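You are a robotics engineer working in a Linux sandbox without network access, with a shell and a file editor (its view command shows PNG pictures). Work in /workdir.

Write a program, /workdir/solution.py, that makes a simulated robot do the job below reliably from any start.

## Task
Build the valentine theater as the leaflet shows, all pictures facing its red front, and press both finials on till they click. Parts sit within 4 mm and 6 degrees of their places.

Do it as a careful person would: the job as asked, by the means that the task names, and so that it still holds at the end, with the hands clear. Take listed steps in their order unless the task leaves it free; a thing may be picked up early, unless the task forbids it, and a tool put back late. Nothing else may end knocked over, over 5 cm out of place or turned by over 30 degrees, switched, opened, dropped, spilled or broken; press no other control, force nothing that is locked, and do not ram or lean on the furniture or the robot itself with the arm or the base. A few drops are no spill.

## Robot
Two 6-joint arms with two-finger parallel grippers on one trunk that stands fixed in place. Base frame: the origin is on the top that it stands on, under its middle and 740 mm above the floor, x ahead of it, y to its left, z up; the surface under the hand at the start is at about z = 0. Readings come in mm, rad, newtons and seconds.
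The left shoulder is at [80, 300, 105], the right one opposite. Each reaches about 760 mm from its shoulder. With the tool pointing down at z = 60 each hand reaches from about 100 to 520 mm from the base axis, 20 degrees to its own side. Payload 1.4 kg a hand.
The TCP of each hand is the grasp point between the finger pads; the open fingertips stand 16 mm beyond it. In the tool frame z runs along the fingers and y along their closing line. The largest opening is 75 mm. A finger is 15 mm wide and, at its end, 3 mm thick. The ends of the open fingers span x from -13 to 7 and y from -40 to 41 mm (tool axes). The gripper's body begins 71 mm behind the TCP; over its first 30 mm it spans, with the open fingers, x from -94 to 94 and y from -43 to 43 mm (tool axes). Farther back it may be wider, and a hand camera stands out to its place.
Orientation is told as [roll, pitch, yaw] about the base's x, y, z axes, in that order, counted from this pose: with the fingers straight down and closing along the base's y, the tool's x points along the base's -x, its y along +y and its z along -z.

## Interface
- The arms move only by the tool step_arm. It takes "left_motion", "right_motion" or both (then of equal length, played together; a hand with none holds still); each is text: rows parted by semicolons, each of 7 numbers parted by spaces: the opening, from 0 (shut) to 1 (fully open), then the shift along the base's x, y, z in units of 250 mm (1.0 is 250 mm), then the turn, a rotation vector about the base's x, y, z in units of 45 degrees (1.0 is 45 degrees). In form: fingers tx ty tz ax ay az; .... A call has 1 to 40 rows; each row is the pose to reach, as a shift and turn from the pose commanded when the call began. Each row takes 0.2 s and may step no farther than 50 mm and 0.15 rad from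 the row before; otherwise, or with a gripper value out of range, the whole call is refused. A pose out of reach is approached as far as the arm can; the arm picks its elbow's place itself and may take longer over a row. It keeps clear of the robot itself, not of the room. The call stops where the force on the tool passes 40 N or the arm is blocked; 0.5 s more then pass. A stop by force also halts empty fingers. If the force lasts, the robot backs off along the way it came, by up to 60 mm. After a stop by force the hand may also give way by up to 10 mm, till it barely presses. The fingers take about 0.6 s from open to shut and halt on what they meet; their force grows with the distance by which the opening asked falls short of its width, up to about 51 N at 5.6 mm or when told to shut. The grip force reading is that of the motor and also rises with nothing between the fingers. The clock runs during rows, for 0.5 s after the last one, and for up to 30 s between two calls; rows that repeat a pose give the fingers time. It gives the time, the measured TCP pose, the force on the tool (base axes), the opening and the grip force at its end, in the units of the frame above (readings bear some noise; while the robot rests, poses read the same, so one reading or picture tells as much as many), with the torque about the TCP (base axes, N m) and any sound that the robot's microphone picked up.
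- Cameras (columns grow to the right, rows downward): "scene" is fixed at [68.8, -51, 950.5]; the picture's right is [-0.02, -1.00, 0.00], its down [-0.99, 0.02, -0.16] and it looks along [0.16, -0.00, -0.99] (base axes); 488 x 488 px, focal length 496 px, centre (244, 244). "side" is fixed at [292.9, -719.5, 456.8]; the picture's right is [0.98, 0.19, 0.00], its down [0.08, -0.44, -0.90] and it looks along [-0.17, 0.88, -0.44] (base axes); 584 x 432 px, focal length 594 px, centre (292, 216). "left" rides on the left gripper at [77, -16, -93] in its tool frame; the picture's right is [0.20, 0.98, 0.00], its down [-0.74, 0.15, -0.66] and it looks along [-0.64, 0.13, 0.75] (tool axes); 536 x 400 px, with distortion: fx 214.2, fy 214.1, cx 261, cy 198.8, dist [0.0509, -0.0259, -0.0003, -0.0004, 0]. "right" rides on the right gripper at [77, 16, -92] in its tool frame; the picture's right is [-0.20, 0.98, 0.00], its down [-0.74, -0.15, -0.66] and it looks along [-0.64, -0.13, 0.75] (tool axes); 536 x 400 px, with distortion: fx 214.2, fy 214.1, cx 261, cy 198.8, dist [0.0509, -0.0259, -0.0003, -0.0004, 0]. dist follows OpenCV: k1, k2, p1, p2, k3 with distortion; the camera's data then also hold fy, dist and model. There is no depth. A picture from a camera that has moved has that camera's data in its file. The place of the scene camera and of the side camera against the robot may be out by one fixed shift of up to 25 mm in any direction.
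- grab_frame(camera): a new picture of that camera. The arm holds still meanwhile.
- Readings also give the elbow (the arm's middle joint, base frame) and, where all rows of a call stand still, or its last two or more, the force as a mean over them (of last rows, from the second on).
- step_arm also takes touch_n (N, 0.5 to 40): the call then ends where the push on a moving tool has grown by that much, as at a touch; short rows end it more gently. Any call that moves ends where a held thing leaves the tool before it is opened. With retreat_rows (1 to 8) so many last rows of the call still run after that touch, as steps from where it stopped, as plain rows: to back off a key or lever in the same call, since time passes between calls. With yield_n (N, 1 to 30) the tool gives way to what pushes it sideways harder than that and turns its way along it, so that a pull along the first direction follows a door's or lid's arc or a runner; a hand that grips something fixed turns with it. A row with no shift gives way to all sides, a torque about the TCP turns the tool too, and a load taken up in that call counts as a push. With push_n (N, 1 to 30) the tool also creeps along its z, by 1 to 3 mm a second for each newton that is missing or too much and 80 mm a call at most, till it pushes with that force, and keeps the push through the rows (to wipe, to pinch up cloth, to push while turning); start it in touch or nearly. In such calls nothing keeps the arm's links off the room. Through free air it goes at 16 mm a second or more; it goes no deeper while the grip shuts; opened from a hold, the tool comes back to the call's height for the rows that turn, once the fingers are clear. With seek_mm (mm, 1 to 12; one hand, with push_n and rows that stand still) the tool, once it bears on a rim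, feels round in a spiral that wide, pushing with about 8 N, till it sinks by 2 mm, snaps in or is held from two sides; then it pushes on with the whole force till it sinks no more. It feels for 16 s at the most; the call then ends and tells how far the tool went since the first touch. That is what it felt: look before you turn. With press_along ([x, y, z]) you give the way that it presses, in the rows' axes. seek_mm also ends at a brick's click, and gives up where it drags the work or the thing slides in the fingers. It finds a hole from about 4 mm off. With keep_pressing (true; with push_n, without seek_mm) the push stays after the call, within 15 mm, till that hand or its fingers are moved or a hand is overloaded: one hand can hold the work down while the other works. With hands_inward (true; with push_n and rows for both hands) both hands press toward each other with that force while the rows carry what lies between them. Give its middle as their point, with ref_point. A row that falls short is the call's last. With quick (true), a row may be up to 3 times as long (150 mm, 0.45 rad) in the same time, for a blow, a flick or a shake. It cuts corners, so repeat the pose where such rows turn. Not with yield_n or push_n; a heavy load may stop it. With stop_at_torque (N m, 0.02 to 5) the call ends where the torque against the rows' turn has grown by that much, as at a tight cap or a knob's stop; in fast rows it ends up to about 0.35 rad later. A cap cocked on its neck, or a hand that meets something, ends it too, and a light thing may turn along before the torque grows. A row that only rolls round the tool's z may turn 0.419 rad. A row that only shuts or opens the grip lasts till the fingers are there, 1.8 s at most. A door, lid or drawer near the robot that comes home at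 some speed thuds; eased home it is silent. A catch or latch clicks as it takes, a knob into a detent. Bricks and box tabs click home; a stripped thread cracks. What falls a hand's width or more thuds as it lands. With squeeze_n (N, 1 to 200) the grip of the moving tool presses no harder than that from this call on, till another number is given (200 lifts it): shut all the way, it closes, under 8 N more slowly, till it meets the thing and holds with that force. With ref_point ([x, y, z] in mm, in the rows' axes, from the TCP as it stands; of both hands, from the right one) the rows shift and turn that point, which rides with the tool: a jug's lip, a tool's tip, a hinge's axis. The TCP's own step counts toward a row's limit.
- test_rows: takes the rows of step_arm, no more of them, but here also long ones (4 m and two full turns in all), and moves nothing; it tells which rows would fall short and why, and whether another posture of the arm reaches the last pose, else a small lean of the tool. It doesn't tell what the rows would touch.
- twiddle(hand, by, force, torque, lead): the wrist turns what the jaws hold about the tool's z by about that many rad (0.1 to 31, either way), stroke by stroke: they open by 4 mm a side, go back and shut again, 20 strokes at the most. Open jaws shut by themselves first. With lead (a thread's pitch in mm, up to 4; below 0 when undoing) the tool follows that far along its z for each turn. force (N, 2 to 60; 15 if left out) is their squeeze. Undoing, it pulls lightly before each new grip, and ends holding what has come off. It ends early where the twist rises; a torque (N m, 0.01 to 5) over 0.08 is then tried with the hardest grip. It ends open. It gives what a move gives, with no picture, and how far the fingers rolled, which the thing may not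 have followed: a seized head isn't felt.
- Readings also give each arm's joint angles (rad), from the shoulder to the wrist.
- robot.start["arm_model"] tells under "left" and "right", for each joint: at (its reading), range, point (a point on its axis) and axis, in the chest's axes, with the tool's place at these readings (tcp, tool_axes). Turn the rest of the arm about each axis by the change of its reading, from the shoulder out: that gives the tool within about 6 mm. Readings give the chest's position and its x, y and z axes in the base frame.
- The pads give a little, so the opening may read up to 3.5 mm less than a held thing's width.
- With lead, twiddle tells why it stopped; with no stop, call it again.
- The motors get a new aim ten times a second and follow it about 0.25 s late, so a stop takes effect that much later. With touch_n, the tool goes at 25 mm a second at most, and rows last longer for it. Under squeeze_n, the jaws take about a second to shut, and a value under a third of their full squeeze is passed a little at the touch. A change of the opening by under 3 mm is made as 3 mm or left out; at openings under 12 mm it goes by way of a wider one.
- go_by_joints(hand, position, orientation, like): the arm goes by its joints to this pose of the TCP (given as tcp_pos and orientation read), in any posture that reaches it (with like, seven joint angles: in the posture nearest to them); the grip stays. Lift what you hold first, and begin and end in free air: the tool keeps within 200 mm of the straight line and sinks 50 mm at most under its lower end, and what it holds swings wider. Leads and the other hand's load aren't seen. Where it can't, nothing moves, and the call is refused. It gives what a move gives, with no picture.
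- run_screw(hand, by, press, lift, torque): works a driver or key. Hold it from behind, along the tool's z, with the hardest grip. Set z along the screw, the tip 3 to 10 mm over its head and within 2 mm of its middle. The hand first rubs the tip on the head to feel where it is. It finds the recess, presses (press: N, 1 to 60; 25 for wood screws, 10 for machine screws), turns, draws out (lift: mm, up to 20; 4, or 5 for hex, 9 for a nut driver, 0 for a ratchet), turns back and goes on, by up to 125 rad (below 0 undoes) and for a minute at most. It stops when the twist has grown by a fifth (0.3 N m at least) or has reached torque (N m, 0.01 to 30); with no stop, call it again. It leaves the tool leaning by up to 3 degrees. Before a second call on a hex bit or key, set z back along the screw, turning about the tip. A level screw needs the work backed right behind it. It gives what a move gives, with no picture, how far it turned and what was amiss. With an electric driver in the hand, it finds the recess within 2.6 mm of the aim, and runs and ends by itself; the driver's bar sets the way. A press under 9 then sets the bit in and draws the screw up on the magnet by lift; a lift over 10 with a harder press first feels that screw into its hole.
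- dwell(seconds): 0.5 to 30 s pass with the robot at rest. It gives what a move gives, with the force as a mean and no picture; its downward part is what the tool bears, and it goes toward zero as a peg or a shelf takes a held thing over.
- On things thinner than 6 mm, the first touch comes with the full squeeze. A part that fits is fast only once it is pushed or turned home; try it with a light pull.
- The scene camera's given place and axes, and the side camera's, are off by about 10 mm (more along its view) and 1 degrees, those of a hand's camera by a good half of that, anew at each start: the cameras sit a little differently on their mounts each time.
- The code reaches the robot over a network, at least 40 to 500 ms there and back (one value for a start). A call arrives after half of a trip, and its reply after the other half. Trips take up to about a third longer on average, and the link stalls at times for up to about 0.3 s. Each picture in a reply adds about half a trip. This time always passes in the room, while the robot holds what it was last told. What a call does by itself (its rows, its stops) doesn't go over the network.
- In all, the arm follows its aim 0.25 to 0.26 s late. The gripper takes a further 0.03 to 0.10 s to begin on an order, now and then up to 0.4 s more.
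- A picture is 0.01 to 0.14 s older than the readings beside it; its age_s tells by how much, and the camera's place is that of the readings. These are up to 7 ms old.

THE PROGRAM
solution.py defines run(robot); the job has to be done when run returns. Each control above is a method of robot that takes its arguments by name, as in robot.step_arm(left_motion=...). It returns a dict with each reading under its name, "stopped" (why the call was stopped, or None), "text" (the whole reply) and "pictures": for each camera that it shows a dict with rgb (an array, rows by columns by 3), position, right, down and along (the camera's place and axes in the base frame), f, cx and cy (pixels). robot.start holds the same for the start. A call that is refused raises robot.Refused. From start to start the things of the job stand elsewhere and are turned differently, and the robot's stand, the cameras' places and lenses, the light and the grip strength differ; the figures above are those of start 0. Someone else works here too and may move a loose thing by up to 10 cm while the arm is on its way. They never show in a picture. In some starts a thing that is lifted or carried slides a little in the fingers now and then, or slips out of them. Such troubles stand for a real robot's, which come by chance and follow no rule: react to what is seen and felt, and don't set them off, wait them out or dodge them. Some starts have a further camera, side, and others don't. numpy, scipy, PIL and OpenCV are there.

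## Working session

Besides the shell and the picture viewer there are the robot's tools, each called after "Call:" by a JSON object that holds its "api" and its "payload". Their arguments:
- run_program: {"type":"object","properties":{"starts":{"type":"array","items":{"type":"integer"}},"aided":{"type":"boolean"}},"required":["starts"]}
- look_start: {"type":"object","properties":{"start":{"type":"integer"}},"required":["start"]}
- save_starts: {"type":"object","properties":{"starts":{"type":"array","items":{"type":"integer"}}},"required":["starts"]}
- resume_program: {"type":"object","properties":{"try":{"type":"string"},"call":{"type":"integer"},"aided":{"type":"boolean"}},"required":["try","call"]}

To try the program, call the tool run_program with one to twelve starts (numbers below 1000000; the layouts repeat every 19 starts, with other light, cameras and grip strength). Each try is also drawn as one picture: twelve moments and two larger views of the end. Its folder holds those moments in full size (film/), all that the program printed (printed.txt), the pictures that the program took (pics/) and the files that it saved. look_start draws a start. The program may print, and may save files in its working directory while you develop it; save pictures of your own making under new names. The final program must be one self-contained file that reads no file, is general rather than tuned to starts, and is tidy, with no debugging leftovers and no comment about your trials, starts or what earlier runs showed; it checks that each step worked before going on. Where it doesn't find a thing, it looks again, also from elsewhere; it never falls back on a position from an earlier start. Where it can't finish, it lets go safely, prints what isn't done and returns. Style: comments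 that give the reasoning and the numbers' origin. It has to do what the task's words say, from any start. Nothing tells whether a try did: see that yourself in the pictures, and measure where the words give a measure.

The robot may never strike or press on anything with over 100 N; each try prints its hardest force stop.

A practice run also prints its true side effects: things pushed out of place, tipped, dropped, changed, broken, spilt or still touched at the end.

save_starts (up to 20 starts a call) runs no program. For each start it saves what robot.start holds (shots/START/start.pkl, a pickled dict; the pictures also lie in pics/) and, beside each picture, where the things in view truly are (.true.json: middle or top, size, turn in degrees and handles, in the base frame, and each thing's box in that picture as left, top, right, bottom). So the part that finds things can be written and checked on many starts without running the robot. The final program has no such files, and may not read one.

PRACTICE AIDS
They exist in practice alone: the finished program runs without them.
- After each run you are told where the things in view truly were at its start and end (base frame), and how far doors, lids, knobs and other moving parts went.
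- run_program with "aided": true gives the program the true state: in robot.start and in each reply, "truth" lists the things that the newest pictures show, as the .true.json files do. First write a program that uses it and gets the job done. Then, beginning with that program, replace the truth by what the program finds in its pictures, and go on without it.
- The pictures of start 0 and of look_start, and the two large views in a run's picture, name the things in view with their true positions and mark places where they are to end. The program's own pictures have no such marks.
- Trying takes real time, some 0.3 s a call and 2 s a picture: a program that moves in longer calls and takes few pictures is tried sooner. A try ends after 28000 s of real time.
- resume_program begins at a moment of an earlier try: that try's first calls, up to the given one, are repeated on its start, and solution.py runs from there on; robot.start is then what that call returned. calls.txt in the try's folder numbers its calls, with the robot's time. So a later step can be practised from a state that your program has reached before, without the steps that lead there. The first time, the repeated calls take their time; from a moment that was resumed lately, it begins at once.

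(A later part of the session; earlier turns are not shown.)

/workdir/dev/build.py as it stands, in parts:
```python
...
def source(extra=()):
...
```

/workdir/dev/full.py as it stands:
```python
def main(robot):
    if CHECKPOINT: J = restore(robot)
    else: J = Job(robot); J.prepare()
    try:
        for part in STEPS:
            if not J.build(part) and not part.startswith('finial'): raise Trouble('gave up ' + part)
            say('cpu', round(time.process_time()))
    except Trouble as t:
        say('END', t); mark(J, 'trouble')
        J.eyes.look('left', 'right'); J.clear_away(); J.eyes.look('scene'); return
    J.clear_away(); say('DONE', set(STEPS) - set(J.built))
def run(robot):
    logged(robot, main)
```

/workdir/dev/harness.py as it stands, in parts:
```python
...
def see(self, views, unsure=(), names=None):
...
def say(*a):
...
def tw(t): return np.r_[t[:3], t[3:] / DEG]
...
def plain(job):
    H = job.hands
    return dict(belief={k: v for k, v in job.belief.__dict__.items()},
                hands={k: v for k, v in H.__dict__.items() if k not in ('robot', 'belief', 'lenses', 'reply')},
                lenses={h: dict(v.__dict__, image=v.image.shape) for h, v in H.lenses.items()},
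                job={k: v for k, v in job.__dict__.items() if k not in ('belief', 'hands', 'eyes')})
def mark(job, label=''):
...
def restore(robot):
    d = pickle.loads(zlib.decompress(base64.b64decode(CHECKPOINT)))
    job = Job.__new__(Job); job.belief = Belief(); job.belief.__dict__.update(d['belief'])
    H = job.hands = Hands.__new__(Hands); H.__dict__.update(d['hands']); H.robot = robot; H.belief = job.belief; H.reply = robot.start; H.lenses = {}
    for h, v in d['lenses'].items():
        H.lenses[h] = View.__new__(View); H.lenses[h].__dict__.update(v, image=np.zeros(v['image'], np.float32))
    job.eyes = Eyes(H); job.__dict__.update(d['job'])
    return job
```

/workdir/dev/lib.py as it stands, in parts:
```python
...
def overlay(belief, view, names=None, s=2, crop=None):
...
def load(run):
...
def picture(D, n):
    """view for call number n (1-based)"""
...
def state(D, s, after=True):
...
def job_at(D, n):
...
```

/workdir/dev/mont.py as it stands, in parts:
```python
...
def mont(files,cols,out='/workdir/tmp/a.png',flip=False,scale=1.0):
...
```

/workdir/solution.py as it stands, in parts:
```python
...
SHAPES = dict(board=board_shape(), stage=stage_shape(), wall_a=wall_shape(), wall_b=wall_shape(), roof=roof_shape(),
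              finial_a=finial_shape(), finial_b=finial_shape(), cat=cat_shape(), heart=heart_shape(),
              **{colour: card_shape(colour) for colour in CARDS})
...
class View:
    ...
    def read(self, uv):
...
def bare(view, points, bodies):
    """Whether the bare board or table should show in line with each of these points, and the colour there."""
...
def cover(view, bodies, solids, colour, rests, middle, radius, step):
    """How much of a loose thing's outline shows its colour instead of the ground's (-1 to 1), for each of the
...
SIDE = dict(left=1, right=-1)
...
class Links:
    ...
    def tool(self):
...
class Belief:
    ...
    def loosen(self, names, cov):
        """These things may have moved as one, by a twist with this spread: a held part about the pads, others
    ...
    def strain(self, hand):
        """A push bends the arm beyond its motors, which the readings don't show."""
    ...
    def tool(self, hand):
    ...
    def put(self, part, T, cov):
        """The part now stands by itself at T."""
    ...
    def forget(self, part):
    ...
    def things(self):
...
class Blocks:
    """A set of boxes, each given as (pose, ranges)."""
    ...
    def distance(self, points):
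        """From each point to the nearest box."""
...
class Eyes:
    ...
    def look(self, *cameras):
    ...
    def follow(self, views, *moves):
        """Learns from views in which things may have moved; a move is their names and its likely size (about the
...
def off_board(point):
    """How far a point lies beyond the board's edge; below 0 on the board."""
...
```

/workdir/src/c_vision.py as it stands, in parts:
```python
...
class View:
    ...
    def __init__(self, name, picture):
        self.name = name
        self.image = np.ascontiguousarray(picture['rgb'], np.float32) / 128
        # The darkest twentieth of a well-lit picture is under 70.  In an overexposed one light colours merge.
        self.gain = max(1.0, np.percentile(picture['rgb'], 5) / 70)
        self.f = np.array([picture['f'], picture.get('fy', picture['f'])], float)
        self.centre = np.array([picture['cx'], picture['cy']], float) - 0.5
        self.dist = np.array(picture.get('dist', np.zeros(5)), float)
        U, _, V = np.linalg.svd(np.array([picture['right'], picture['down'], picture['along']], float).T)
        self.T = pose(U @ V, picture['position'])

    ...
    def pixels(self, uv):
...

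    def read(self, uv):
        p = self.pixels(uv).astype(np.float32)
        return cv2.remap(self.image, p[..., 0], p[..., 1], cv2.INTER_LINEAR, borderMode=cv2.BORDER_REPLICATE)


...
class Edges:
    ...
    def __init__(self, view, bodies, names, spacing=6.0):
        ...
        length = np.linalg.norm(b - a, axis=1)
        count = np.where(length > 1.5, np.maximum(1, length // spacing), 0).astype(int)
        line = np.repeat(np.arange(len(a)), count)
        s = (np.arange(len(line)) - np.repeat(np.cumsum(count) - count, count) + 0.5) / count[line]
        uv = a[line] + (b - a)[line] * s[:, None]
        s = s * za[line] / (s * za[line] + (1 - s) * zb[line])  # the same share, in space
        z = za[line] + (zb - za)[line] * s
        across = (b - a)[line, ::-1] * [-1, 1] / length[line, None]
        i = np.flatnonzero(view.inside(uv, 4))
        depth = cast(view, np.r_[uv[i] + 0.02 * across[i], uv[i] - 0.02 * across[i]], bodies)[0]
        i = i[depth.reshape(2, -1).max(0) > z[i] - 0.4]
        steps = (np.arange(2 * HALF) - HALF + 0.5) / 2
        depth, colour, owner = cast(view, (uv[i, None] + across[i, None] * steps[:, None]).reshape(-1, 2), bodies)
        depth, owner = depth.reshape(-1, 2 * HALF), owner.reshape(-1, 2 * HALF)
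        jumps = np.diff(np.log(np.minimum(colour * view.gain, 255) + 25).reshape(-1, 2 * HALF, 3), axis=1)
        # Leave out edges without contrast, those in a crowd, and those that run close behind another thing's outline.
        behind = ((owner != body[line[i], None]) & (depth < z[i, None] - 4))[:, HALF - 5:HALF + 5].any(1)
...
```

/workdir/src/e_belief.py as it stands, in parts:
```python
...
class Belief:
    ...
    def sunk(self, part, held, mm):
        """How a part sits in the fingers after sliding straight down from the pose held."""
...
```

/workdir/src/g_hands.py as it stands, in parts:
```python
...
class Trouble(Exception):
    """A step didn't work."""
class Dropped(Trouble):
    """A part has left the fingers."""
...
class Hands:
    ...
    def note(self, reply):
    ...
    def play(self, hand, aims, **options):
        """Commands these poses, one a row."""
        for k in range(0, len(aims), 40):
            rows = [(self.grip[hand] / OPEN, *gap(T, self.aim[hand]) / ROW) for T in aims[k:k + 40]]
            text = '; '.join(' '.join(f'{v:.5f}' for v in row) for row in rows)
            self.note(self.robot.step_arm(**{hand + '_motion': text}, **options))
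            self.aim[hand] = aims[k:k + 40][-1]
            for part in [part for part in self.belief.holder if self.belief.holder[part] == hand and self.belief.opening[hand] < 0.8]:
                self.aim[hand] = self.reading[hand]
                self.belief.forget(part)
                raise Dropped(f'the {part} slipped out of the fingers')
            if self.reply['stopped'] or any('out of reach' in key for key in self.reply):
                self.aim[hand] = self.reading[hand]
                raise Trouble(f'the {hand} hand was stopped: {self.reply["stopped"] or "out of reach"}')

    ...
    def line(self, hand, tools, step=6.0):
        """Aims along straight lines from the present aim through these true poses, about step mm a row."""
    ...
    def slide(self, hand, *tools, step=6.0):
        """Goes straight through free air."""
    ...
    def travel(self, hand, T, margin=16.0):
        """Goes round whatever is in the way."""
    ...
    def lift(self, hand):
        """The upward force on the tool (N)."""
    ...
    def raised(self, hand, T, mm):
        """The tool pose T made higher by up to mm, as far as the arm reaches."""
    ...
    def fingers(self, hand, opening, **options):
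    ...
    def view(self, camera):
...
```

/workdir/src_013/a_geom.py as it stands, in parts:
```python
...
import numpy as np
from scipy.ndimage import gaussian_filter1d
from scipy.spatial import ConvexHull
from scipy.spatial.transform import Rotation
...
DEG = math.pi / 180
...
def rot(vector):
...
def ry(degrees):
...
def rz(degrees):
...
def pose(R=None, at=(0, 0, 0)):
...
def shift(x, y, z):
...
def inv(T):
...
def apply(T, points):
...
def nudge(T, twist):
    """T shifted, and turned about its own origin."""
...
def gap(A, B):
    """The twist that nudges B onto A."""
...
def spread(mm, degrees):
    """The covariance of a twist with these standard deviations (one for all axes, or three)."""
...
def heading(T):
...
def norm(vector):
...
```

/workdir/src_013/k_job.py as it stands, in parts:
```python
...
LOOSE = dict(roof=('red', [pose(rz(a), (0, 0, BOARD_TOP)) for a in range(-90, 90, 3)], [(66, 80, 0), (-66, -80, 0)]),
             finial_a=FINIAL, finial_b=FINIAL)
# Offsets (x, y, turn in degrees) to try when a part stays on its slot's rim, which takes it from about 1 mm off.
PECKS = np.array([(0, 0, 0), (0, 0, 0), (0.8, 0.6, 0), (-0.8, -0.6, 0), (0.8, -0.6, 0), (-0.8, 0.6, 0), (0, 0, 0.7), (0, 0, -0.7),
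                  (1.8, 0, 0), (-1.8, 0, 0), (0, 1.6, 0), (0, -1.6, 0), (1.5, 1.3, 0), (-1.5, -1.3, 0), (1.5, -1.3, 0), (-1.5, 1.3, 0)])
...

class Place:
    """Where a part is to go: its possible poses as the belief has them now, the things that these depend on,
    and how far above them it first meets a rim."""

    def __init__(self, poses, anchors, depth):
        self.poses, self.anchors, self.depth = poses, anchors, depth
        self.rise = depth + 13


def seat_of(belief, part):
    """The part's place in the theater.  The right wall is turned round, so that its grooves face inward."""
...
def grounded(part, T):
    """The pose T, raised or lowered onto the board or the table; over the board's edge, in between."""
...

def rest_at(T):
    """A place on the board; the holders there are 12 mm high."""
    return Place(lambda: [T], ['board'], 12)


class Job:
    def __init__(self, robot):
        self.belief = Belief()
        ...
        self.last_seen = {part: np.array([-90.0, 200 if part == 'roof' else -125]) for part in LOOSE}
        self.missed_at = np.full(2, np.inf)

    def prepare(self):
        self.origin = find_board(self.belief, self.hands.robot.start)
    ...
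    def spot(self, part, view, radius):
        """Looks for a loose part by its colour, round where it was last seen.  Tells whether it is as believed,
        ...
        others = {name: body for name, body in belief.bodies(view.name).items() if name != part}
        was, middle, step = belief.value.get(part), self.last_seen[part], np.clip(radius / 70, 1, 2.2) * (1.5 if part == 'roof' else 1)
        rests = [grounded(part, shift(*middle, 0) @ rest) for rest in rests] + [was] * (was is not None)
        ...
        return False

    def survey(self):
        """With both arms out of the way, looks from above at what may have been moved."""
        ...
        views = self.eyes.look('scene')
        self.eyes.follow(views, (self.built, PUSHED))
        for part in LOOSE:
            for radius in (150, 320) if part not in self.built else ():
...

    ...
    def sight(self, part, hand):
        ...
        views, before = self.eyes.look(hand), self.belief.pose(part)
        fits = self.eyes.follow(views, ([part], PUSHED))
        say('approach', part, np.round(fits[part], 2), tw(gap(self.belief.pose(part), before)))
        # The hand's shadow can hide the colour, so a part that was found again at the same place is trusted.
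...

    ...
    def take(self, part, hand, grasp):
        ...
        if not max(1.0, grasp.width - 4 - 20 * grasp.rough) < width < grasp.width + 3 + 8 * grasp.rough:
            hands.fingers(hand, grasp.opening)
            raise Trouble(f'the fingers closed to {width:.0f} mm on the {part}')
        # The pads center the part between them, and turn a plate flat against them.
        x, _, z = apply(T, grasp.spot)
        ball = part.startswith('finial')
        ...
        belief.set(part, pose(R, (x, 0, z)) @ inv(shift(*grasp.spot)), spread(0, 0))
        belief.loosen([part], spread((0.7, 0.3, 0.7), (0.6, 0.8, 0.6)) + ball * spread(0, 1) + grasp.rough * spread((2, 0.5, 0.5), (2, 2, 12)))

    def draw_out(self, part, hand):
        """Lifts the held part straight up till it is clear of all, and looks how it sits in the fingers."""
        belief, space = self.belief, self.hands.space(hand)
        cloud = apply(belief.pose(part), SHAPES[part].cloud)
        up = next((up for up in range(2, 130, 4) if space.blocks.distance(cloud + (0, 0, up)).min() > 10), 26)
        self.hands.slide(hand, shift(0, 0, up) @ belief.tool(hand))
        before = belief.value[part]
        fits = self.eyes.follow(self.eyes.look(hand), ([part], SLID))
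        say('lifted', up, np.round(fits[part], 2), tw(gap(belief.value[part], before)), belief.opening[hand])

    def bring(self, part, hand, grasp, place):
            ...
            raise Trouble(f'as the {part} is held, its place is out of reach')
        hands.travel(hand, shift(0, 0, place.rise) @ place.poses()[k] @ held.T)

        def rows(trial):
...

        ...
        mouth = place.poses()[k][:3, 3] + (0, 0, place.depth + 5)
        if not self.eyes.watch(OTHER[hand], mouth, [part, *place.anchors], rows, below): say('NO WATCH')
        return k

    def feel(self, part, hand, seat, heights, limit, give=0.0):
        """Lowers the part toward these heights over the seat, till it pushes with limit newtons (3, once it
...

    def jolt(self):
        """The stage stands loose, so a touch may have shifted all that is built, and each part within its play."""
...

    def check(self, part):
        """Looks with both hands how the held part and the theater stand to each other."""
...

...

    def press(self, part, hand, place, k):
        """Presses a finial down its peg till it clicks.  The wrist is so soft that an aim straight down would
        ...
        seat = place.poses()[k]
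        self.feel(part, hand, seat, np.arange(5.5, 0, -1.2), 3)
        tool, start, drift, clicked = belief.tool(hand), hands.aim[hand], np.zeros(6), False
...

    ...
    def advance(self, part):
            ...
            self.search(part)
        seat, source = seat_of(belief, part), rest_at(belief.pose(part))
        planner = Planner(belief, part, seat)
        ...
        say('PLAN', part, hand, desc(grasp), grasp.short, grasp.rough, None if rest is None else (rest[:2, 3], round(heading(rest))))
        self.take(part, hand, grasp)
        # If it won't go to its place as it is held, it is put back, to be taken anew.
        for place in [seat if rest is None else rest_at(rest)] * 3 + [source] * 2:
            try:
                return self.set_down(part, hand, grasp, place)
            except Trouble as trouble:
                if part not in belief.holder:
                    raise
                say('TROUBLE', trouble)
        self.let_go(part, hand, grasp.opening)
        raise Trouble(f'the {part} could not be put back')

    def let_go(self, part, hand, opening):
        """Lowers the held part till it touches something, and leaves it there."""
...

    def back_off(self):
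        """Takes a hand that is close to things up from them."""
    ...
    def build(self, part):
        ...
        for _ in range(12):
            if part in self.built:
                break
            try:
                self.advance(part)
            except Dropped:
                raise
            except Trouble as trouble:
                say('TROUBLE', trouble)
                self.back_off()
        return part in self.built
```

View /workdir/tmp/a.png

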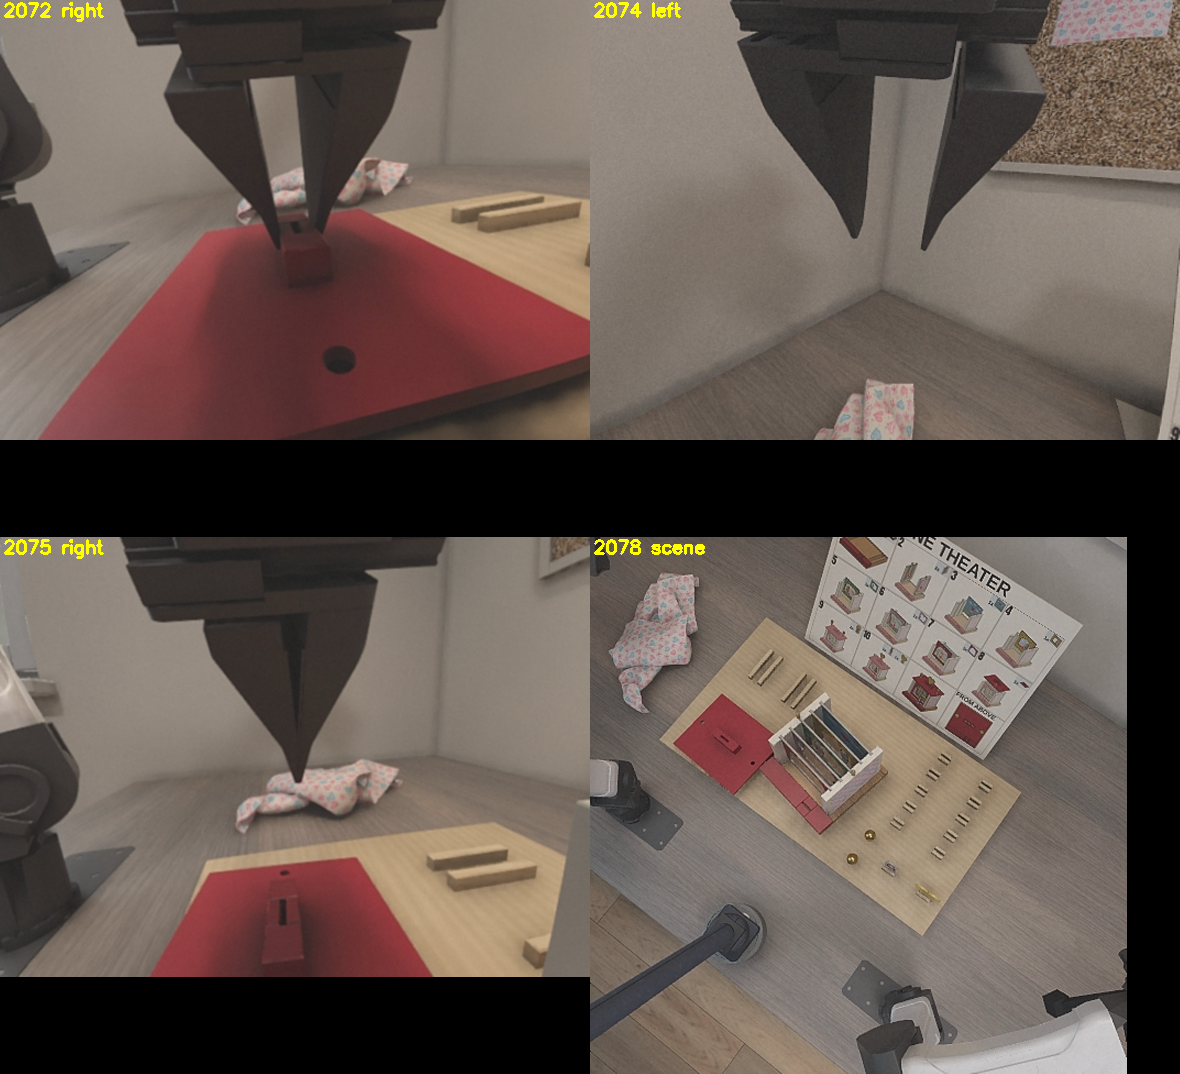

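```bash
cd /workdir && python3 - <<'E'
import re
p='src/k_job.py'; s=open(p).read()
def rep(a,b,n=1):
    global s
    assert s.count(a)>=1,a
    s=s.replace(a,b,n)
def between(a,b,new):
    global s
    i=s.index(a); j=s.index(b,i); s=s[:i]+new+s[j:]

between("PECKS = np.array","class Place", '''PECKS = np.array([(0, 0, 0), (0, 0, 0), (0.8, 0.6, 0), (-0.8, -0.6, 0), (0.8, -0.6, 0.5), (-0.8, 0.6, -0.5),
                  (1.6, 1.3, 0), (-1.6, -1.3, 0), (1.6, -1.3, 0), (-1.6, 1.3, 0)])
# How a part may have moved since it was seen: in the fingers, on the board, as it was let go, and in a fall.
SLID, PUSHED = spread((3, 0.7, 3), (1.5, 4, 1.5)), spread((3, 3, 0), (0, 0, 3))
RELEASED, FALLEN = spread((1, 1, 3), (2, 2, 1)), spread((6, 6, 3), (3, 3, 5))


''')
s=s.replace('DROPPED','RELEASED')
between("def rest_at(T):","class Job", '''def landed(belief, part, T):
    """Where a part comes to rest that falls straight down from T.  The roof tips till its middle is lowest."""
    foot = SHAPES[part].cloud[SHAPES[part].cloud[:, 2] == 0]
    blocks = Blocks([(belief.pose(name), ranges) for name in belief.things() if name != part for ranges in SHAPES[name].boxes])
    falls = (blocks.distance(apply(T, foot)[:, None] - np.outer(np.arange(600), (0, 0, 1))) < 0.5).argmax(1)
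    if part != 'roof':
        return shift(0, 0, -falls.min()) @ T
    x, y, z = apply(T, foot).T
    plane = linprog((0, 0, 1), -np.c_[x - T[0, 3], y - T[1, 3], np.ones(len(x))], falls - z, bounds=(None, None)).x
    return pose(rot(np.arctan((plane[1], -plane[0], 0))) @ rz(heading(T)), (*T[:2, 3], plane[2]))


def rest_at(part, T):
    """A place on the board, in the open or in one of the holders there, which are 12 mm high."""
    holders = Blocks([(np.eye(4), ranges) for ranges in SHAPES['board'].boxes[1:]])
    return Place(lambda: [T], ['board'], 12 * (part not in LOOSE and holders.distance(apply(T, SHAPES[part].cloud)).min() < 2))


def tipped(end, degrees, inset):
    """A wall, against its level pose: tipped about its foot's corner at this end (1 or -1), and set back from there."""
    return shift(end * (62 - inset), 0, 0) @ pose(ry(end * degrees)) @ shift(-end * 62, 0, 0)


''')
rep("""        self.missed_at = np.full(2, np.inf)
""","""        self.missed_at = np.full(2, np.inf)
        self.taken = None  # how the held part sat in the fingers at first
""")
between("        was, middle, step = belief.value","    def survey", '''        was, size = belief.value.get(part), 2 if part == 'roof' else 1

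        def scan(middle, reach, step, *more):
            """The scores of its poses round middle, and the best pose."""
            poses = [shift(*-middle, 0) @ T for T in (*[grounded(part, shift(*middle, 0) @ rest) for rest in rests], *more)]
            scores = cover(view, others, SHAPES[part].solids, colour, poses, middle, reach, step * size)
            k, *cell = np.unravel_index(scores.argmax(), scores.shape)
            return scores, grounded(part, shift(*middle + step * size * (np.array(cell) - len(scores[0]) // 2), 0) @ poses[k])

        scores, T = scan(apply(scan(self.last_seen[part], radius, np.clip(radius / 70, 1.5, 2.2))[1], marks).mean(0)[:2], 18, 0.8)
        if was is not None:
            stays = scan(apply(was, marks).mean(0)[:2], 18, 0.8, was)[0][-1]
            stays = stays[(slice(len(stays) // 2 - 3, len(stays) // 2 + 4),) * 2].max()
            shown = bare(view, apply(was, SHAPES[part].cloud), others)[0].mean()
            near = any(np.linalg.norm(apply(T, marks) - apply(was, marks)[::order], axis=1).max() < 8 for order in (1, 3 - 2 * size))
            if stays < 0.45 or not near: say('spot?', part, view.name, 'stays %.2f shown %.2f best %.2f' % (stays, shown, scores.max()), near)
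            if (near or scores.max() < max(0.35, stays + 0.05)) and stays > 0.4 * shown - 0.1:
                return True
        belief.forget(part)
        say('spot', part, view.name, round(float(scores.max()), 2), T[:3, 3], round(heading(T)), 'lying' if T[2, 2] < 0.5 else '')
        if scores.max() > 0.35:
            # It may lean on something: a finial on the board's edge, the roof on whatever is under it.
            leans = abs(off_board(apply(T, marks).mean(0))) < norm(np.subtract(*marks)) / 2
            if part == 'roof':
                T = landed(belief, part, shift(0, 0, 30) @ T)
                leans = leans or T[2, 2] < 0.9999
            belief.put(part, T, spread((2.5, 2.5, 0.1 + leans), (0.1 + 2 * leans, 0.1 + 2 * leans, 10 / size ** 2)))
            belief.see([view], [part])
            self.last_seen[part] = apply(belief.pose(part), marks).mean(0)[:2]
        return False

''')
rep("self.eyes.follow(views, (self.built, PUSHED))\n        for part","self.eyes.follow(views, (self.built, PUSHED), (self.built, 10 * PUSHED))\n        for part")
rep("""            hands.fingers(hand, grasp.opening)
            raise Trouble(f'the fingers closed""","""            hands.fingers(hand, grasp.opening)
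            if part in LOOSE:
                belief.forget(part)
            raise Trouble(f'the fingers closed""")
rep("""grasp.rough * spread((2, 0.5, 0.5), (2, 2, 12)))
""","""grasp.rough * spread((2, 0.5, 0.5), (2, 2, 12)))
        self.taken = belief.value[part]

    def slips(self, part):
        \"\"\"The ways in which the held part may have moved: a little any way, or well down in the fingers.\"\"\"
        down, doubt = self.belief.tool(self.belief.holder[part])[2, :3], SLID / 4
        doubt[:3, :3] += 4 ** 2 * np.outer(down, down)
        return [([part], SLID)] + [([part], doubt, self.belief.sunk(part, self.taken, mm))
                                   for mm in range(0, 25 if part.startswith('wall') else 9, 8) if not part.startswith('finial')]
""")
between("        self.hands.slide(hand, shift(0, 0, up) @ belief.tool(hand))","        say('lifted'",'''        self.hands.slide(hand, self.hands.raised(hand, shift(0, 0, up) @ belief.tool(hand), 12))
        before = belief.value[part]
        fits = self.eyes.follow(self.eyes.look(hand), *self.slips(part))
''')
rep("        hands.travel(hand, shift(0, 0, place.rise) @ place.poses()[k] @ held.T)\n","        hands.travel(hand, hands.raised(hand, shift(0, 0, place.rise) @ place.poses()[k] @ held.T, 14), margin=26)\n")
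rep("mouth, [part, *place.anchors], rows, below)","mouth, [([part], SLID), (place.anchors, PUSHED)], rows, below)")
between("    def feel(self","    def jolt",'''    def feel(self, part, hand, seat, goals, limit, give=0.0):
        """Takes the part through these poses, told against its seat, till it pushes with limit newtons (3, once
        it is down) or stays behind by as much, at 2 N a millimetre.  It gives way sideways by a share of what
        it is pushed aside.  Tells how high it then is, and whether it met anything."""
        belief, hands, log = self.belief, self.hands, []
        for goal in goals:
            aside = gap(belief.pose(part), goal) * (1, 1, 0, 1, 1, 1)
            hands.play(hand, hands.line(hand, [nudge(goal, give * aside) @ inv(belief.value[part])], 4))
            height = belief.pose(part)[2, 3] - seat[2, 3]
            met = hands.lift(hand) > (limit if height > 2.2 else 3) or belief.pose(part)[2, 3] - goal[2, 3] > limit / 2
            log.append((round(float(height), 1), round(float(belief.pose(part)[2, 3] - goal[2, 3]), 1), round(hands.lift(hand), 1)))
            if met:
                break
        say('feel', met, log[-9:], 'max', max(f[2] for f in log), tw(gap(belief.pose(part), seat)))
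        self.jolt()
        return height, met

''')
between("    def check(self","    def press(self",'''    def check(self, part, wide=False):
        """Looks with both hands how the held part and the theater stand to each other; if wide, from above too."""
        before = self.belief.value[part]
        views = self.eyes.look(*SIDE, *['scene'] * wide)
        fit = self.eyes.follow(views, *self.slips(part), *[(self.built, size * PUSHED) for size in (1, 10)[:1 + wide]])[part]
        say('check', np.round(fit, 2), 'moved', tw(gap(self.belief.value[part], before)), 'since taken', gap(self.belief.value[part], self.taken)[:3])

    def hover(self, part, hand, goal, rim):
        """Brings the part down to goal.  It may have slid in the fingers, so it goes by steps that would press with
        7 N at the most.  If it meets the rim early, that tells how far it has slid, and it is lifted again."""
        belief, hands = self.belief, self.hands
        if belief.pose(part)[2, 3] < rim + 4:
            hands.slide(hand, shift(0, 0, goal[2, 3] - belief.pose(part)[2, 3]) @ belief.tool(hand))
        start = belief.pose(part)
        twist = gap(goal, start)
        count = max(1, math.ceil(-twist[2] / 3.5))
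        for k in range(1, count + 1):
            hands.slide(hand, nudge(start, twist * np.r_[[min(1, 3 * k / count)] * 2, k / count, [min(1, 3 * k / count)] * 3]) @ inv(belief.value[part]))
            if hands.lift(hand) > 4:
                over = apply(belief.pose(part), SHAPES[part].cloud)[:, 2].min() - rim
                say('EARLY', round(over, 1), hands.reply[hand + '_ft_force'])
                belief.value[part] = belief.sunk(part, belief.value[part], np.clip(over, 0, 25))
                belief.loosen([part], SLID)
                self.jolt()
                hands.slide(hand, shift(0, 0, 10) @ belief.tool(hand))
                return False
        return True

    def enter(self, part, hand, place, k):
        """Gets the part's foot past the rim, by light touches: from some 6 N on it would turn in the fingers.
        The cat, which is held by its edges, turns at any touch.  A wall is as long as its slot, so it goes in
        by the corner nearer the hand, is drawn to the slot's end, and is set level there."""
        belief, hands, depth = self.belief, self.hands, place.depth
        lean, moves = np.eye(4), [(z, np.eye(4)) for z in np.arange(0, -6.1, -1.2)]
        if part.startswith('wall') and place.anchors == ['stage']:
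            end = -np.sign(inv(belief.value[part])[0, 2])
            lean = tipped(end, 4, 3)
            moves = [(z, lean) for z, _ in moves[:5]] + [(-4.8, tipped(end, a, -2.5)) for a in (4, 2.4, 1.6, 0.8, 0)] + moves[5:]

        def over(height, offset=np.eye(4), turn=0):
            return offset @ shift(0, 0, depth + height) @ place.poses()[k] @ pose(rz(turn))

        for number, (x, y, turn) in enumerate(PECKS * belief.rng.choice((-1, 1), 3)):
            for _ in range(4):
                arrived = self.hover(part, hand, over(8) @ lean, over(0)[2, 3])
                if number % 2 == 0 or part == 'cat' or not arrived or number == 1:
                    self.check(part, wide=number % 4 == 2)
                if arrived and abs(gap(belief.pose(part), over(8) @ lean)[2]) < 3:
                    break
            say('hover', np.array((x, y, turn)), 'off', tw(gap(belief.pose(part), over(8) @ lean)))
            if depth == 0:
                return
            seat = over(-depth, shift(x, y, 0), turn)
            for height in (5, 3.2, 1.8):
                hands.slide(hand, shift(0, 0, depth + height) @ seat @ lean @ inv(belief.value[part]))
            height, met = self.feel(part, hand, seat, [shift(0, 0, depth + z) @ seat @ T for z, T in moves], 4.5)
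            if height < depth - 3.8:
                return
            hands.play(hand, hands.line(hand, [shift(0, 0, depth + 7 - height) @ belief.tool(hand)], 4))
        raise Trouble(f"the {part} doesn't go into its place")

    def lower(self, part, hand, place, k, short):
        """Slides the part home, or to short of there: it has to meet no firm stop before that height, unless
        it has slid in the fingers by as much."""
        belief, hands = self.belief, self.hands
        for attempt in range(4):
            seat = shift(0, 0, short) @ place.poses()[k]
            now = belief.pose(part)[2, 3] - seat[2, 3]
            heights = [*np.arange(now - 4, 25, -9), *np.arange(min(now - 2, 22), 4.5, -3), *np.arange(min(now - 1, 4), -1.5 if short else -7, -1.5)]
            height, _ = self.feel(part, hand, seat, [shift(0, 0, z) @ seat for z in heights or [0]], 6 + 2 * attempt, 0.4)
            hands.play(hand, hands.line(hand, [shift(0, 0, height) @ seat @ inv(belief.value[part])]))  # takes the push off
            if abs(height) < 2.2 or place.depth == 0 or 0 < height < (0, 5, 5, 25)[attempt]:  # a part that jams so far in drops home once let go
                return
            belief.strain(hand)
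            self.check(part)
            say('lowered', tw(gap(belief.pose(part), place.poses()[k])))
        raise Trouble(f'the {part} stops {height:.0f} mm above its place')

''')
rep("self.feel(part, hand, seat, np.arange(5.5, 0, -1.2), 3)","self.feel(part, hand, seat, [shift(0, 0, z) @ seat for z in np.arange(5.5, 0, -1.2)], 3)")
rep("source = seat_of(belief, part), rest_at(belief.pose(part))","source = seat_of(belief, part), rest_at(part, belief.pose(part))")
rep("rest_at(rest)] * 3","rest_at(part, rest)] * 3")
rep("""        self.take(part, hand, grasp)
""","""        self.take(part, hand, grasp)
""")
between("            except Trouble as trouble:\n                if part not in belief.holder:","        self.let_go",'''            except Dropped as trouble:
                say('TROUBLE', trouble)
                return self.recover(part, hand, grasp, seat, source)
            except Trouble as trouble:
                if part not in belief.holder:
                    raise
                say('TROUBLE', trouble)
''')
rep("    def let_go(self",'''    def recover(self, part, hand, grasp, seat, source):
        """Looks for a part that has slipped out: right under the hand, in its seat, and where it came from."""
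        belief, hands = self.belief, self.hands
        mark(self, 'dropped')
        T = landed(belief, part, belief.pose(part))
        places = [P for P in (*seat.poses()[:2], *source.poses()) if norm(gap(P, T)[:2]) < 10 and abs(gap(P, T)[5]) < 0.2]
        belief.put(part, T, RELEASED)
        hands.fingers(hand, grasp.opening)
        self.back_off()
        views = self.eyes.look(*SIDE, 'scene')
        fit = self.eyes.follow(views, ([part], FALLEN), *[([part], RELEASED, P) for P in places], (self.built, PUSHED))[part]
        say('recover', np.round(fit, 2), T[:3, 3], tw(gap(belief.pose(part), T)))
        self.last_seen[part] = apply(belief.pose(part), SHAPES[part].cloud).mean(0)[:2]
        if fit[0] < 0.35:
            belief.forget(part)
        elif not part.startswith('finial') and min(norm(gap(belief.pose(part), P) * (1, 1, 1, 40, 40, 40)) for P in seat.poses()) < 2.5:
            self.built.append(part)

    def let_go(self''')
rep("""            except Dropped:
                raise
            except Trouble as trouble:
                say('TROUBLE', trouble)
                self.back_off()""","""            except Trouble as trouble:
                say('TROUBLE', trouble)
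                self.back_off()""")
rep("""            if part in self.built:
                break
""","""            if part in self.built or part not in (*LOOSE, *self.belief.value):
                break
""")
open(p,'w').write(s)

p='src/g_hands.py'; s=open(p).read()
between("            for part in [part for part in self.belief.holder","            if self.reply['stopped'] or any",'''            if hand in self.belief.holder.values() and (self.belief.opening[hand] < 0.8 or 'left the tool' in str(self.reply['stopped'])):
                self.aim[hand] = self.reading[hand]
                raise Dropped(f'a part slipped out of the {hand} hand')
''')
open(p,'w').write(s)
p='src/a_geom.py'; s=open(p).read()
rep("from scipy.spatial import","from scipy.optimize import linprog\nfrom scipy.spatial import")
open(p,'w').write(s)
E
grep -n "def raised" -A4 src/g_hands.py; python3 dev/build.py dev/harness.py dev/full.py && python3 -m pyflakes solution.py 2>&1 | head
```

```text
113:    def raised(self, hand, T, mm):
114-        """The tool pose T made higher by up to mm, as far as the arm reaches."""
115-        poses = (shift(0, 0, z) @ T for z in np.arange(mm, 0, -3))
116-        return next((U for U in poses if leeway(self.belief.angles_for(hand, U)) > 0.04), T)
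117-
python3.13: No module named pyflakes
```

```bash
cd /workdir && python3 - <<'E'
p='src/k_job.py'; s=open(p).read()
def rep(a,b,n=1):
    global s
    assert s.count(a)>=1,a
    s=s.replace(a,b,n)
rep("""        if belief.pose(part)[2, 3] < rim + 4:
""","""        if belief.pose(part)[2, 3] < goal[2, 3] - 3:
""")
rep("""                if number % 2 == 0 or part == 'cat' or not arrived or number == 1:
                    self.check(part, wide=number % 4 == 2)
""","""                self.check(part, wide=number % 4 == 2)
""")
rep("""    foot = SHAPES[part].cloud[SHAPES[part].cloud[:, 2] == 0]
    blocks = Blocks([(belief.pose(name), ranges) for name in belief.things() if name != part for ranges in SHAPES[name].boxes])
""","""    foot = 0.95 * SHAPES[part].cloud[SHAPES[part].cloud[:, 2] == 0]  # on its very rim it would not stay
    blocks = Blocks([(belief.pose(name), ranges) for name in belief.things() if name != part
                     for ranges in SHAPES[name].boxes[:1 if name == 'room' else None]])
""")
rep("fits = self.eyes.follow(views, ([part], PUSHED))\n        say('approach'","fits = self.eyes.follow(views, ([part], PUSHED), *[([part], FALLEN)] * (part == 'roof'))\n        say('approach'")
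open(p,'w').write(s)
E
head -c 1300 dev/t31.py; echo ----; cat dev/t32.py; echo ---; head -30 runs/013_start23/said.txt; ls runs/013_start23/pics | head -30
```

```text
exec(open('/workdir/dev/lib.py').read())
import re
def say(*a): pass
items=[]
# scene pictures of the saved starts, with truth
for k in [*range(19),*range(5000,5019)]:
    st=pickle.load(open(f'shots/{k}/start.pkl','rb')); b=Belief(); H=Hands(Dummy(st),b); find_board(b,st)
    v=View('scene camera',st['pictures']['scene']); v.T=b.pose(v.name); B=inv(truth_board(k))
    tr=[dict(at=apply(B,t['centre']),tilt=t['tilt'],yaw=t['yaw']) for t in json.load(open(f'shots/{k}/pics/000_scene.true.json'))['things'] if 'finial' in t['name']]
    items.append(dict(tag=str(k),b=b,v=v,truth=tr))
pickle.dump([dict(i,b=i['b'].__dict__,v=dict(i['v'].__dict__,image=(i['v'].image*128).astype(np.uint8))) for i in items],open('tmp/fin_scene.pkl','wb'))
items=[]
for d in sorted(glob.glob('runs/01[23]_*')):
    D=load(d[5:])
    for n,part in re.findall(r'\[(\d+)\] approach (finial_.)',open(d+'/said.txt').read()):
        s=[s for s in D['states'] if s['n']==int(n)][0]; b,vs=state(D,s)
        items.append(dict(tag=d[-2:]+':'+n,b=b,v=vs[0],part=part))
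pickle.dump([dict(i,b=i['b'].__dict__,v=dict(i['v'].__dict__,image=(i['v'].image*128).astype(np.uint8))) for i in items],open('tmp/fin_hand.pkl','wb'))
print(len(items))
----
exec(open('/workdir/dev/fin.py').read())
ims=[]
for i in items('scene'):
    for t in i['truth']: ims.append(crop(i['v'],t['at'],32,110,tag='%s t%d'%(i['tag'],t['tilt'])))
mont(ims,13,out='tmp/a.png')
ims=[]
for i in items('hand')[::2]:
    T=i['b'].pose(i['part']); ims.append(crop(i['v'],apply(T,(0,0,17)),40,150,tag=i['tag']))
mont(ims,10,out='tmp/b.png')
---

000_left.json
000_left.png
000_right.json
000_right.png
000_scene.json
000_scene.png
000_side.json
000_side.png
005_left.json
005_left.png
008_left.json
008_left.png
011_left.json
011_left.png
014_left.json
014_left.png
019_right.json
019_right.png
022_right.json
022_right.png
024_right.json
024_right.png
027_right.json
027_right.png
029_right.json
029_right.png
032_right.json
032_right.png
034_right.json
034_right.png
```

```bash
cd /workdir && cat > dev/t35.py <<'E'
exec(open('/workdir/dev/lib.py').read())
D=load('013_start23')
S=[s for s in D['states'] if s['cams']==['right camera'] and s['names'] is None]
ims=[]
for s in S[:6]:
    out=[]
    for g in (1,1.6,2.5,3.2,4.0):
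        b,vs=state(D,s,after=False); v=vs[0]; g0=v.gain; v.gain=g
        f=b.see([v])[v.name]; out.append('g%.1f %.2f/%d'%(g,*f))
        if g==2.5: im=overlay(b,v,s=1.0); ims.append(im)
    im=v.image*128
    print(s['n'],'gain %.2f'%g0,'clipped %.2f'%(im.min(2)>248).mean(),out,b.value['right base'][:3,3])
mont(ims,3)
E
python3 dev/t35.py
```

```text
13 gain 2.49 clipped 0.73 ['g1.0 0.10/969', 'g1.6 0.14/834', 'g2.5 0.21/583', 'g3.2 0.27/219', 'g4.0 0.21/219'] [-285.87 -389.73  103.96]
15 gain 2.56 clipped 0.72 ['g1.0 0.14/735', 'g1.6 0.17/680', 'g2.5 0.23/500', 'g3.2 0.25/286', 'g4.0 0.21/285'] [-291.22 -384.79  103.64]
17 gain 2.71 clipped 0.78 ['g1.0 0.11/850', 'g1.6 0.12/802', 'g2.5 0.18/593', 'g3.2 0.21/385', 'g4.0 0.20/337'] [-292.62 -383.35  103.86]
19 gain 2.53 clipped 0.69 ['g1.0 0.21/836', 'g1.6 0.24/773', 'g2.5 0.34/590', 'g3.2 0.36/334', 'g4.0 0.33/333'] [-287.   -390.24  103.68]
21 gain 2.54 clipped 0.69 ['g1.0 0.24/787', 'g1.6 0.28/754', 'g2.5 0.37/551', 'g3.2 0.38/308', 'g4.0 0.35/308'] [-285.11 -388.54  104.07]
23 gain 2.57 clipped 0.75 ['g1.0 0.15/732', 'g1.6 0.18/665', 'g2.5 0.30/412', 'g3.2 0.45/210', 'g4.0 0.45/177'] [-289.06 -386.82  103.9 ]
```

View /workdir/tmp/a.png

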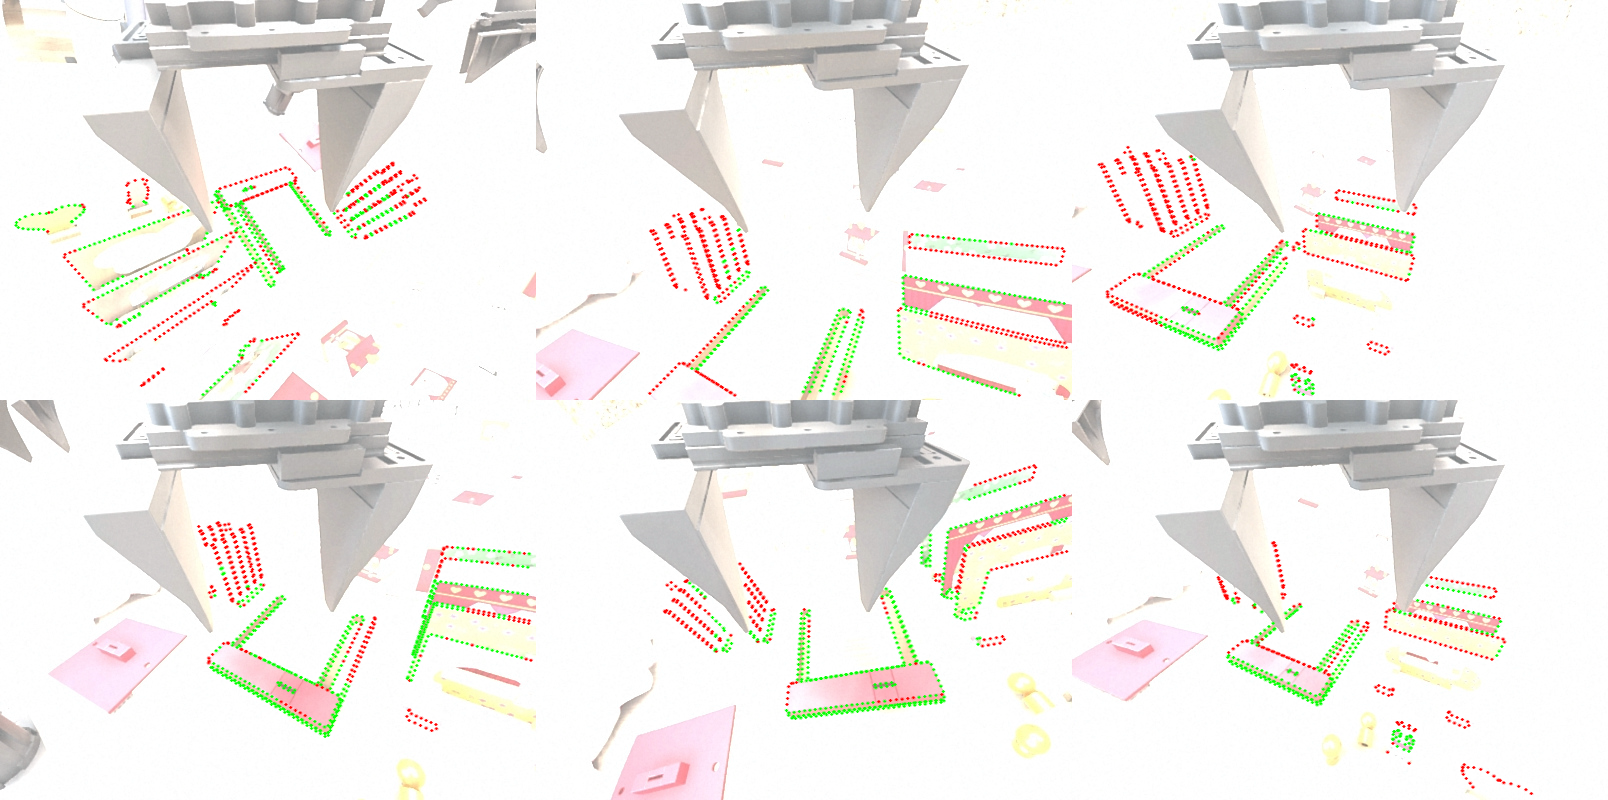

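```bash
cd /workdir && python3 - <<'E'
p='src/c_vision.py'; s=open(p).read()
def rep(a,b,n=1):
    global s
    assert s.count(a)>=1,a
    s=s.replace(a,b,n)
rep("""        self.gain = max(1.0, np.percentile(picture['rgb'], 5) / 70)
""","""        self.gain = max(1.0, np.percentile(picture['rgb'], 5) / 70)
        self.blank = minimum_filter(picture['rgb'].min(2), 9) > 240
""")
rep("""    def read(self, uv):""","""    def shows(self, uv):
        \"\"\"Whether these points are in the picture, and not in a blank white part of it.\"\"\"
        inside = self.inside(uv, 4)
        column, row = (self.pixels(uv) * inside[:, None]).astype(int).T
        return inside & ~self.blank[row, column]

    def read(self, uv):""")
rep("i = np.flatnonzero(view.inside(uv, 4))","i = np.flatnonzero(view.shows(uv))")
open(p,'w').write(s)
p='src/a_geom.py'; s=open(p).read()
rep("import gaussian_filter1d","import gaussian_filter1d, minimum_filter")
open(p,'w').write(s)
E
sed -i 's/for g in (1,1.6,2.5,3.2,4.0)/for g in (1,2.5,3.2)/' dev/t35.py; python3 dev/t35.py
```

```text
13 gain 2.49 clipped 0.73 ['g1.0 0.17/555', 'g2.5 0.27/446', 'g3.2 0.33/176'] [-285.12 -389.22  104.13]
15 gain 2.56 clipped 0.72 ['g1.0 0.25/405', 'g2.5 0.36/316', 'g3.2 0.55/129'] [-293.12 -383.91  103.67]
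17 gain 2.71 clipped 0.78 ['g1.0 0.19/466', 'g2.5 0.29/372', 'g3.2 0.40/208'] [-285.41 -384.94  104.48]
19 gain 2.53 clipped 0.69 ['g1.0 0.30/571', 'g2.5 0.43/463', 'g3.2 0.49/245'] [-287.14 -389.89  103.67]
21 gain 2.54 clipped 0.69 ['g1.0 0.34/560', 'g2.5 0.44/459', 'g3.2 0.50/237'] [-285.32 -388.38  104.08]
23 gain 2.57 clipped 0.75 ['g1.0 0.25/444', 'g2.5 0.38/333', 'g3.2 0.54/174'] [-287.04 -384.94  104.38]
```

```bash
cd /workdir && sed -i "s|self.gain = max(1.0, np.percentile(picture\['rgb'\], 5) / 70)|self.gain = max(1.0, np.percentile(picture['rgb'], 5) / 70) ** 1.25|" src/c_vision.py && sed -i "s|H.lenses\[h\].__dict__.update(v, image=np.zeros(v\['image'\], np.float32))|H.lenses[h].__dict__.update(v, image=np.zeros(v['image'], np.float32), blank=np.zeros(v['image'][:2], bool), gain=v.get('gain', 1))|; s|dict(v.__dict__, image=v.image.shape)|dict(v.__dict__, image=v.image.shape, blank=None)|" dev/harness.py && cat > dev/t36.py <<'E'
exec(open('/workdir/dev/lib.py').read())
def say(*a): print(*a)
def tw(t): return np.r_[t[:3], t[3:] / DEG]
D=load('013_start36'); J=job_at(D,2073); v=picture(D,2078); b=J.belief
for h in SIDE:
    r=D['log'][2076][2]; J.hands.note(r)
t=time.time(); J.eyes.follow([v],(J.built,PUSHED),(J.built,10*PUSHED)); print(time.time()-t)
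for k in range(2):
  for p in LOOSE:
    t=time.time(); print(p,J.spot(p,v,150),time.time()-t); T=b.pose(p); print(T[:3,3],T[:3,2],heading(T))
mont([overlay(b,v,s=4,crop=(b.pose('stage')[:3,3],150))],1)
E
python3 dev/t36.py; grep -h -A30 "at its end\|end" runs/013_start36/printed.txt | head -5
```

```text
0.5703043937683105
spot roof scene camera 0.9 [-88.28 188.89   6.  ] -3 
roof False 0.6577243804931641
[-89.03 187.29   6.27] [ 0.   -0.02  1.  ] -2.9952341009313668
finial_a True 0.3675191402435303
[ -74.83 -124.82    6.04] [-0.  0.  1.] -4.452960900861337
finial_b True 0.35107874870300293
[-127.1  -124.75    6.01] [-0. -0.  1.] -2.767694073459184
roof True 0.657921314239502
[-89.03 187.29   6.27] [ 0.   -0.02  1.  ] -2.9952341009313668
finial_a True 0.35416507720947266
[ -74.83 -124.82    6.04] [-0.  0.  1.] -4.452960900861337
finial_b True 0.3525540828704834
[-127.1  -124.75    6.01] [-0. -0.  1.] -2.767694073459184
```

View /workdir/tmp/a.png

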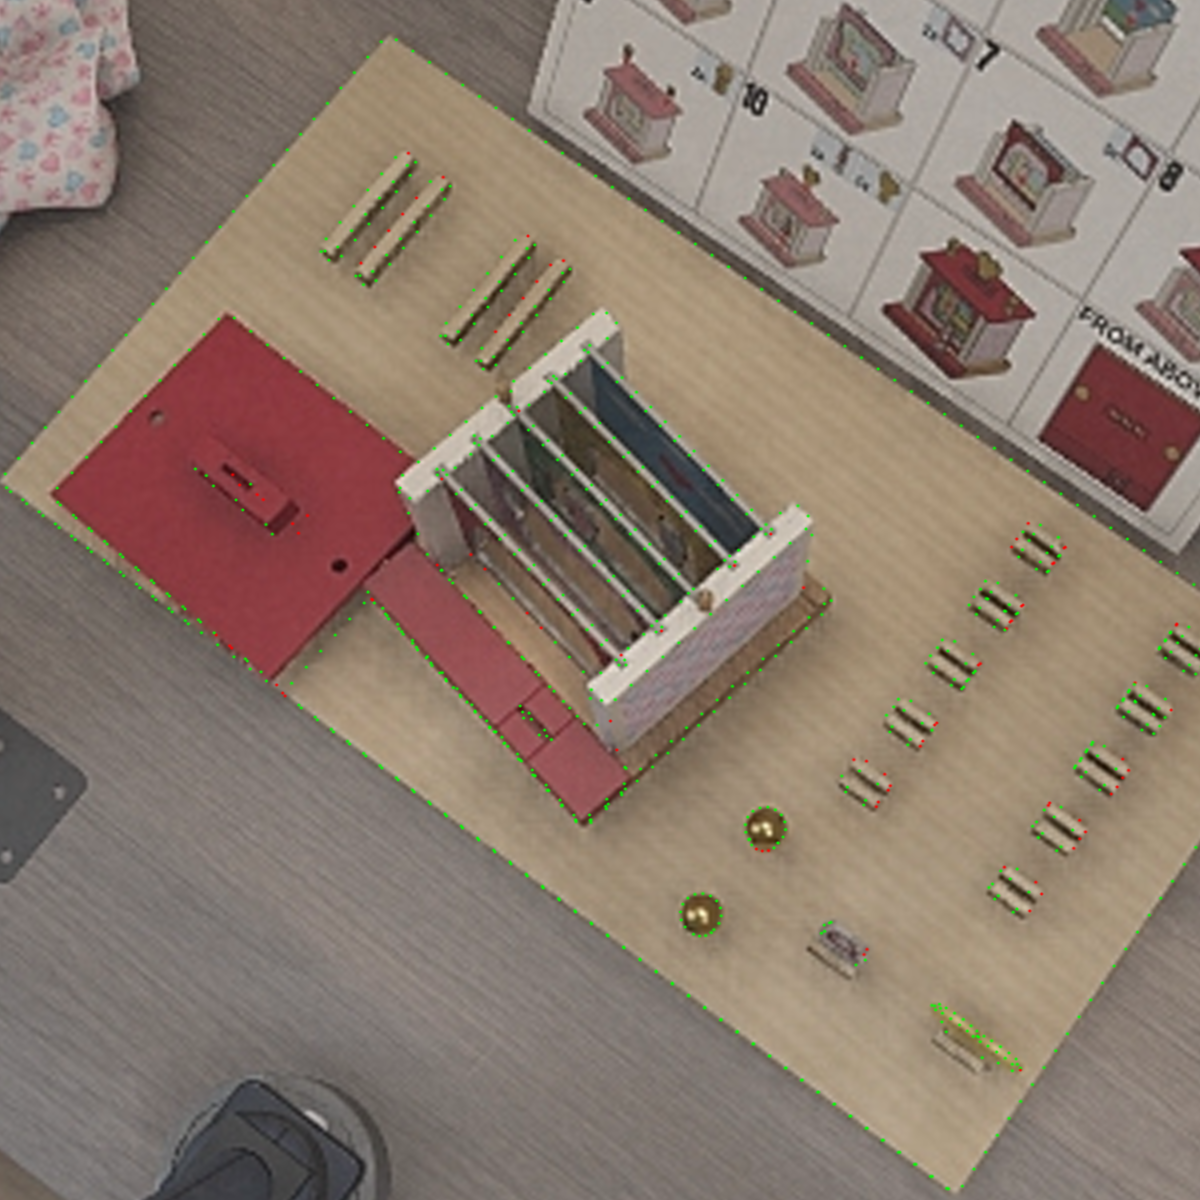

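```bash
cd /workdir && python3 dev/build.py dev/harness.py dev/full.py && python3 -c "
import ast;ast.parse(open('solution.py').read())"
```

```text
(no output)
```

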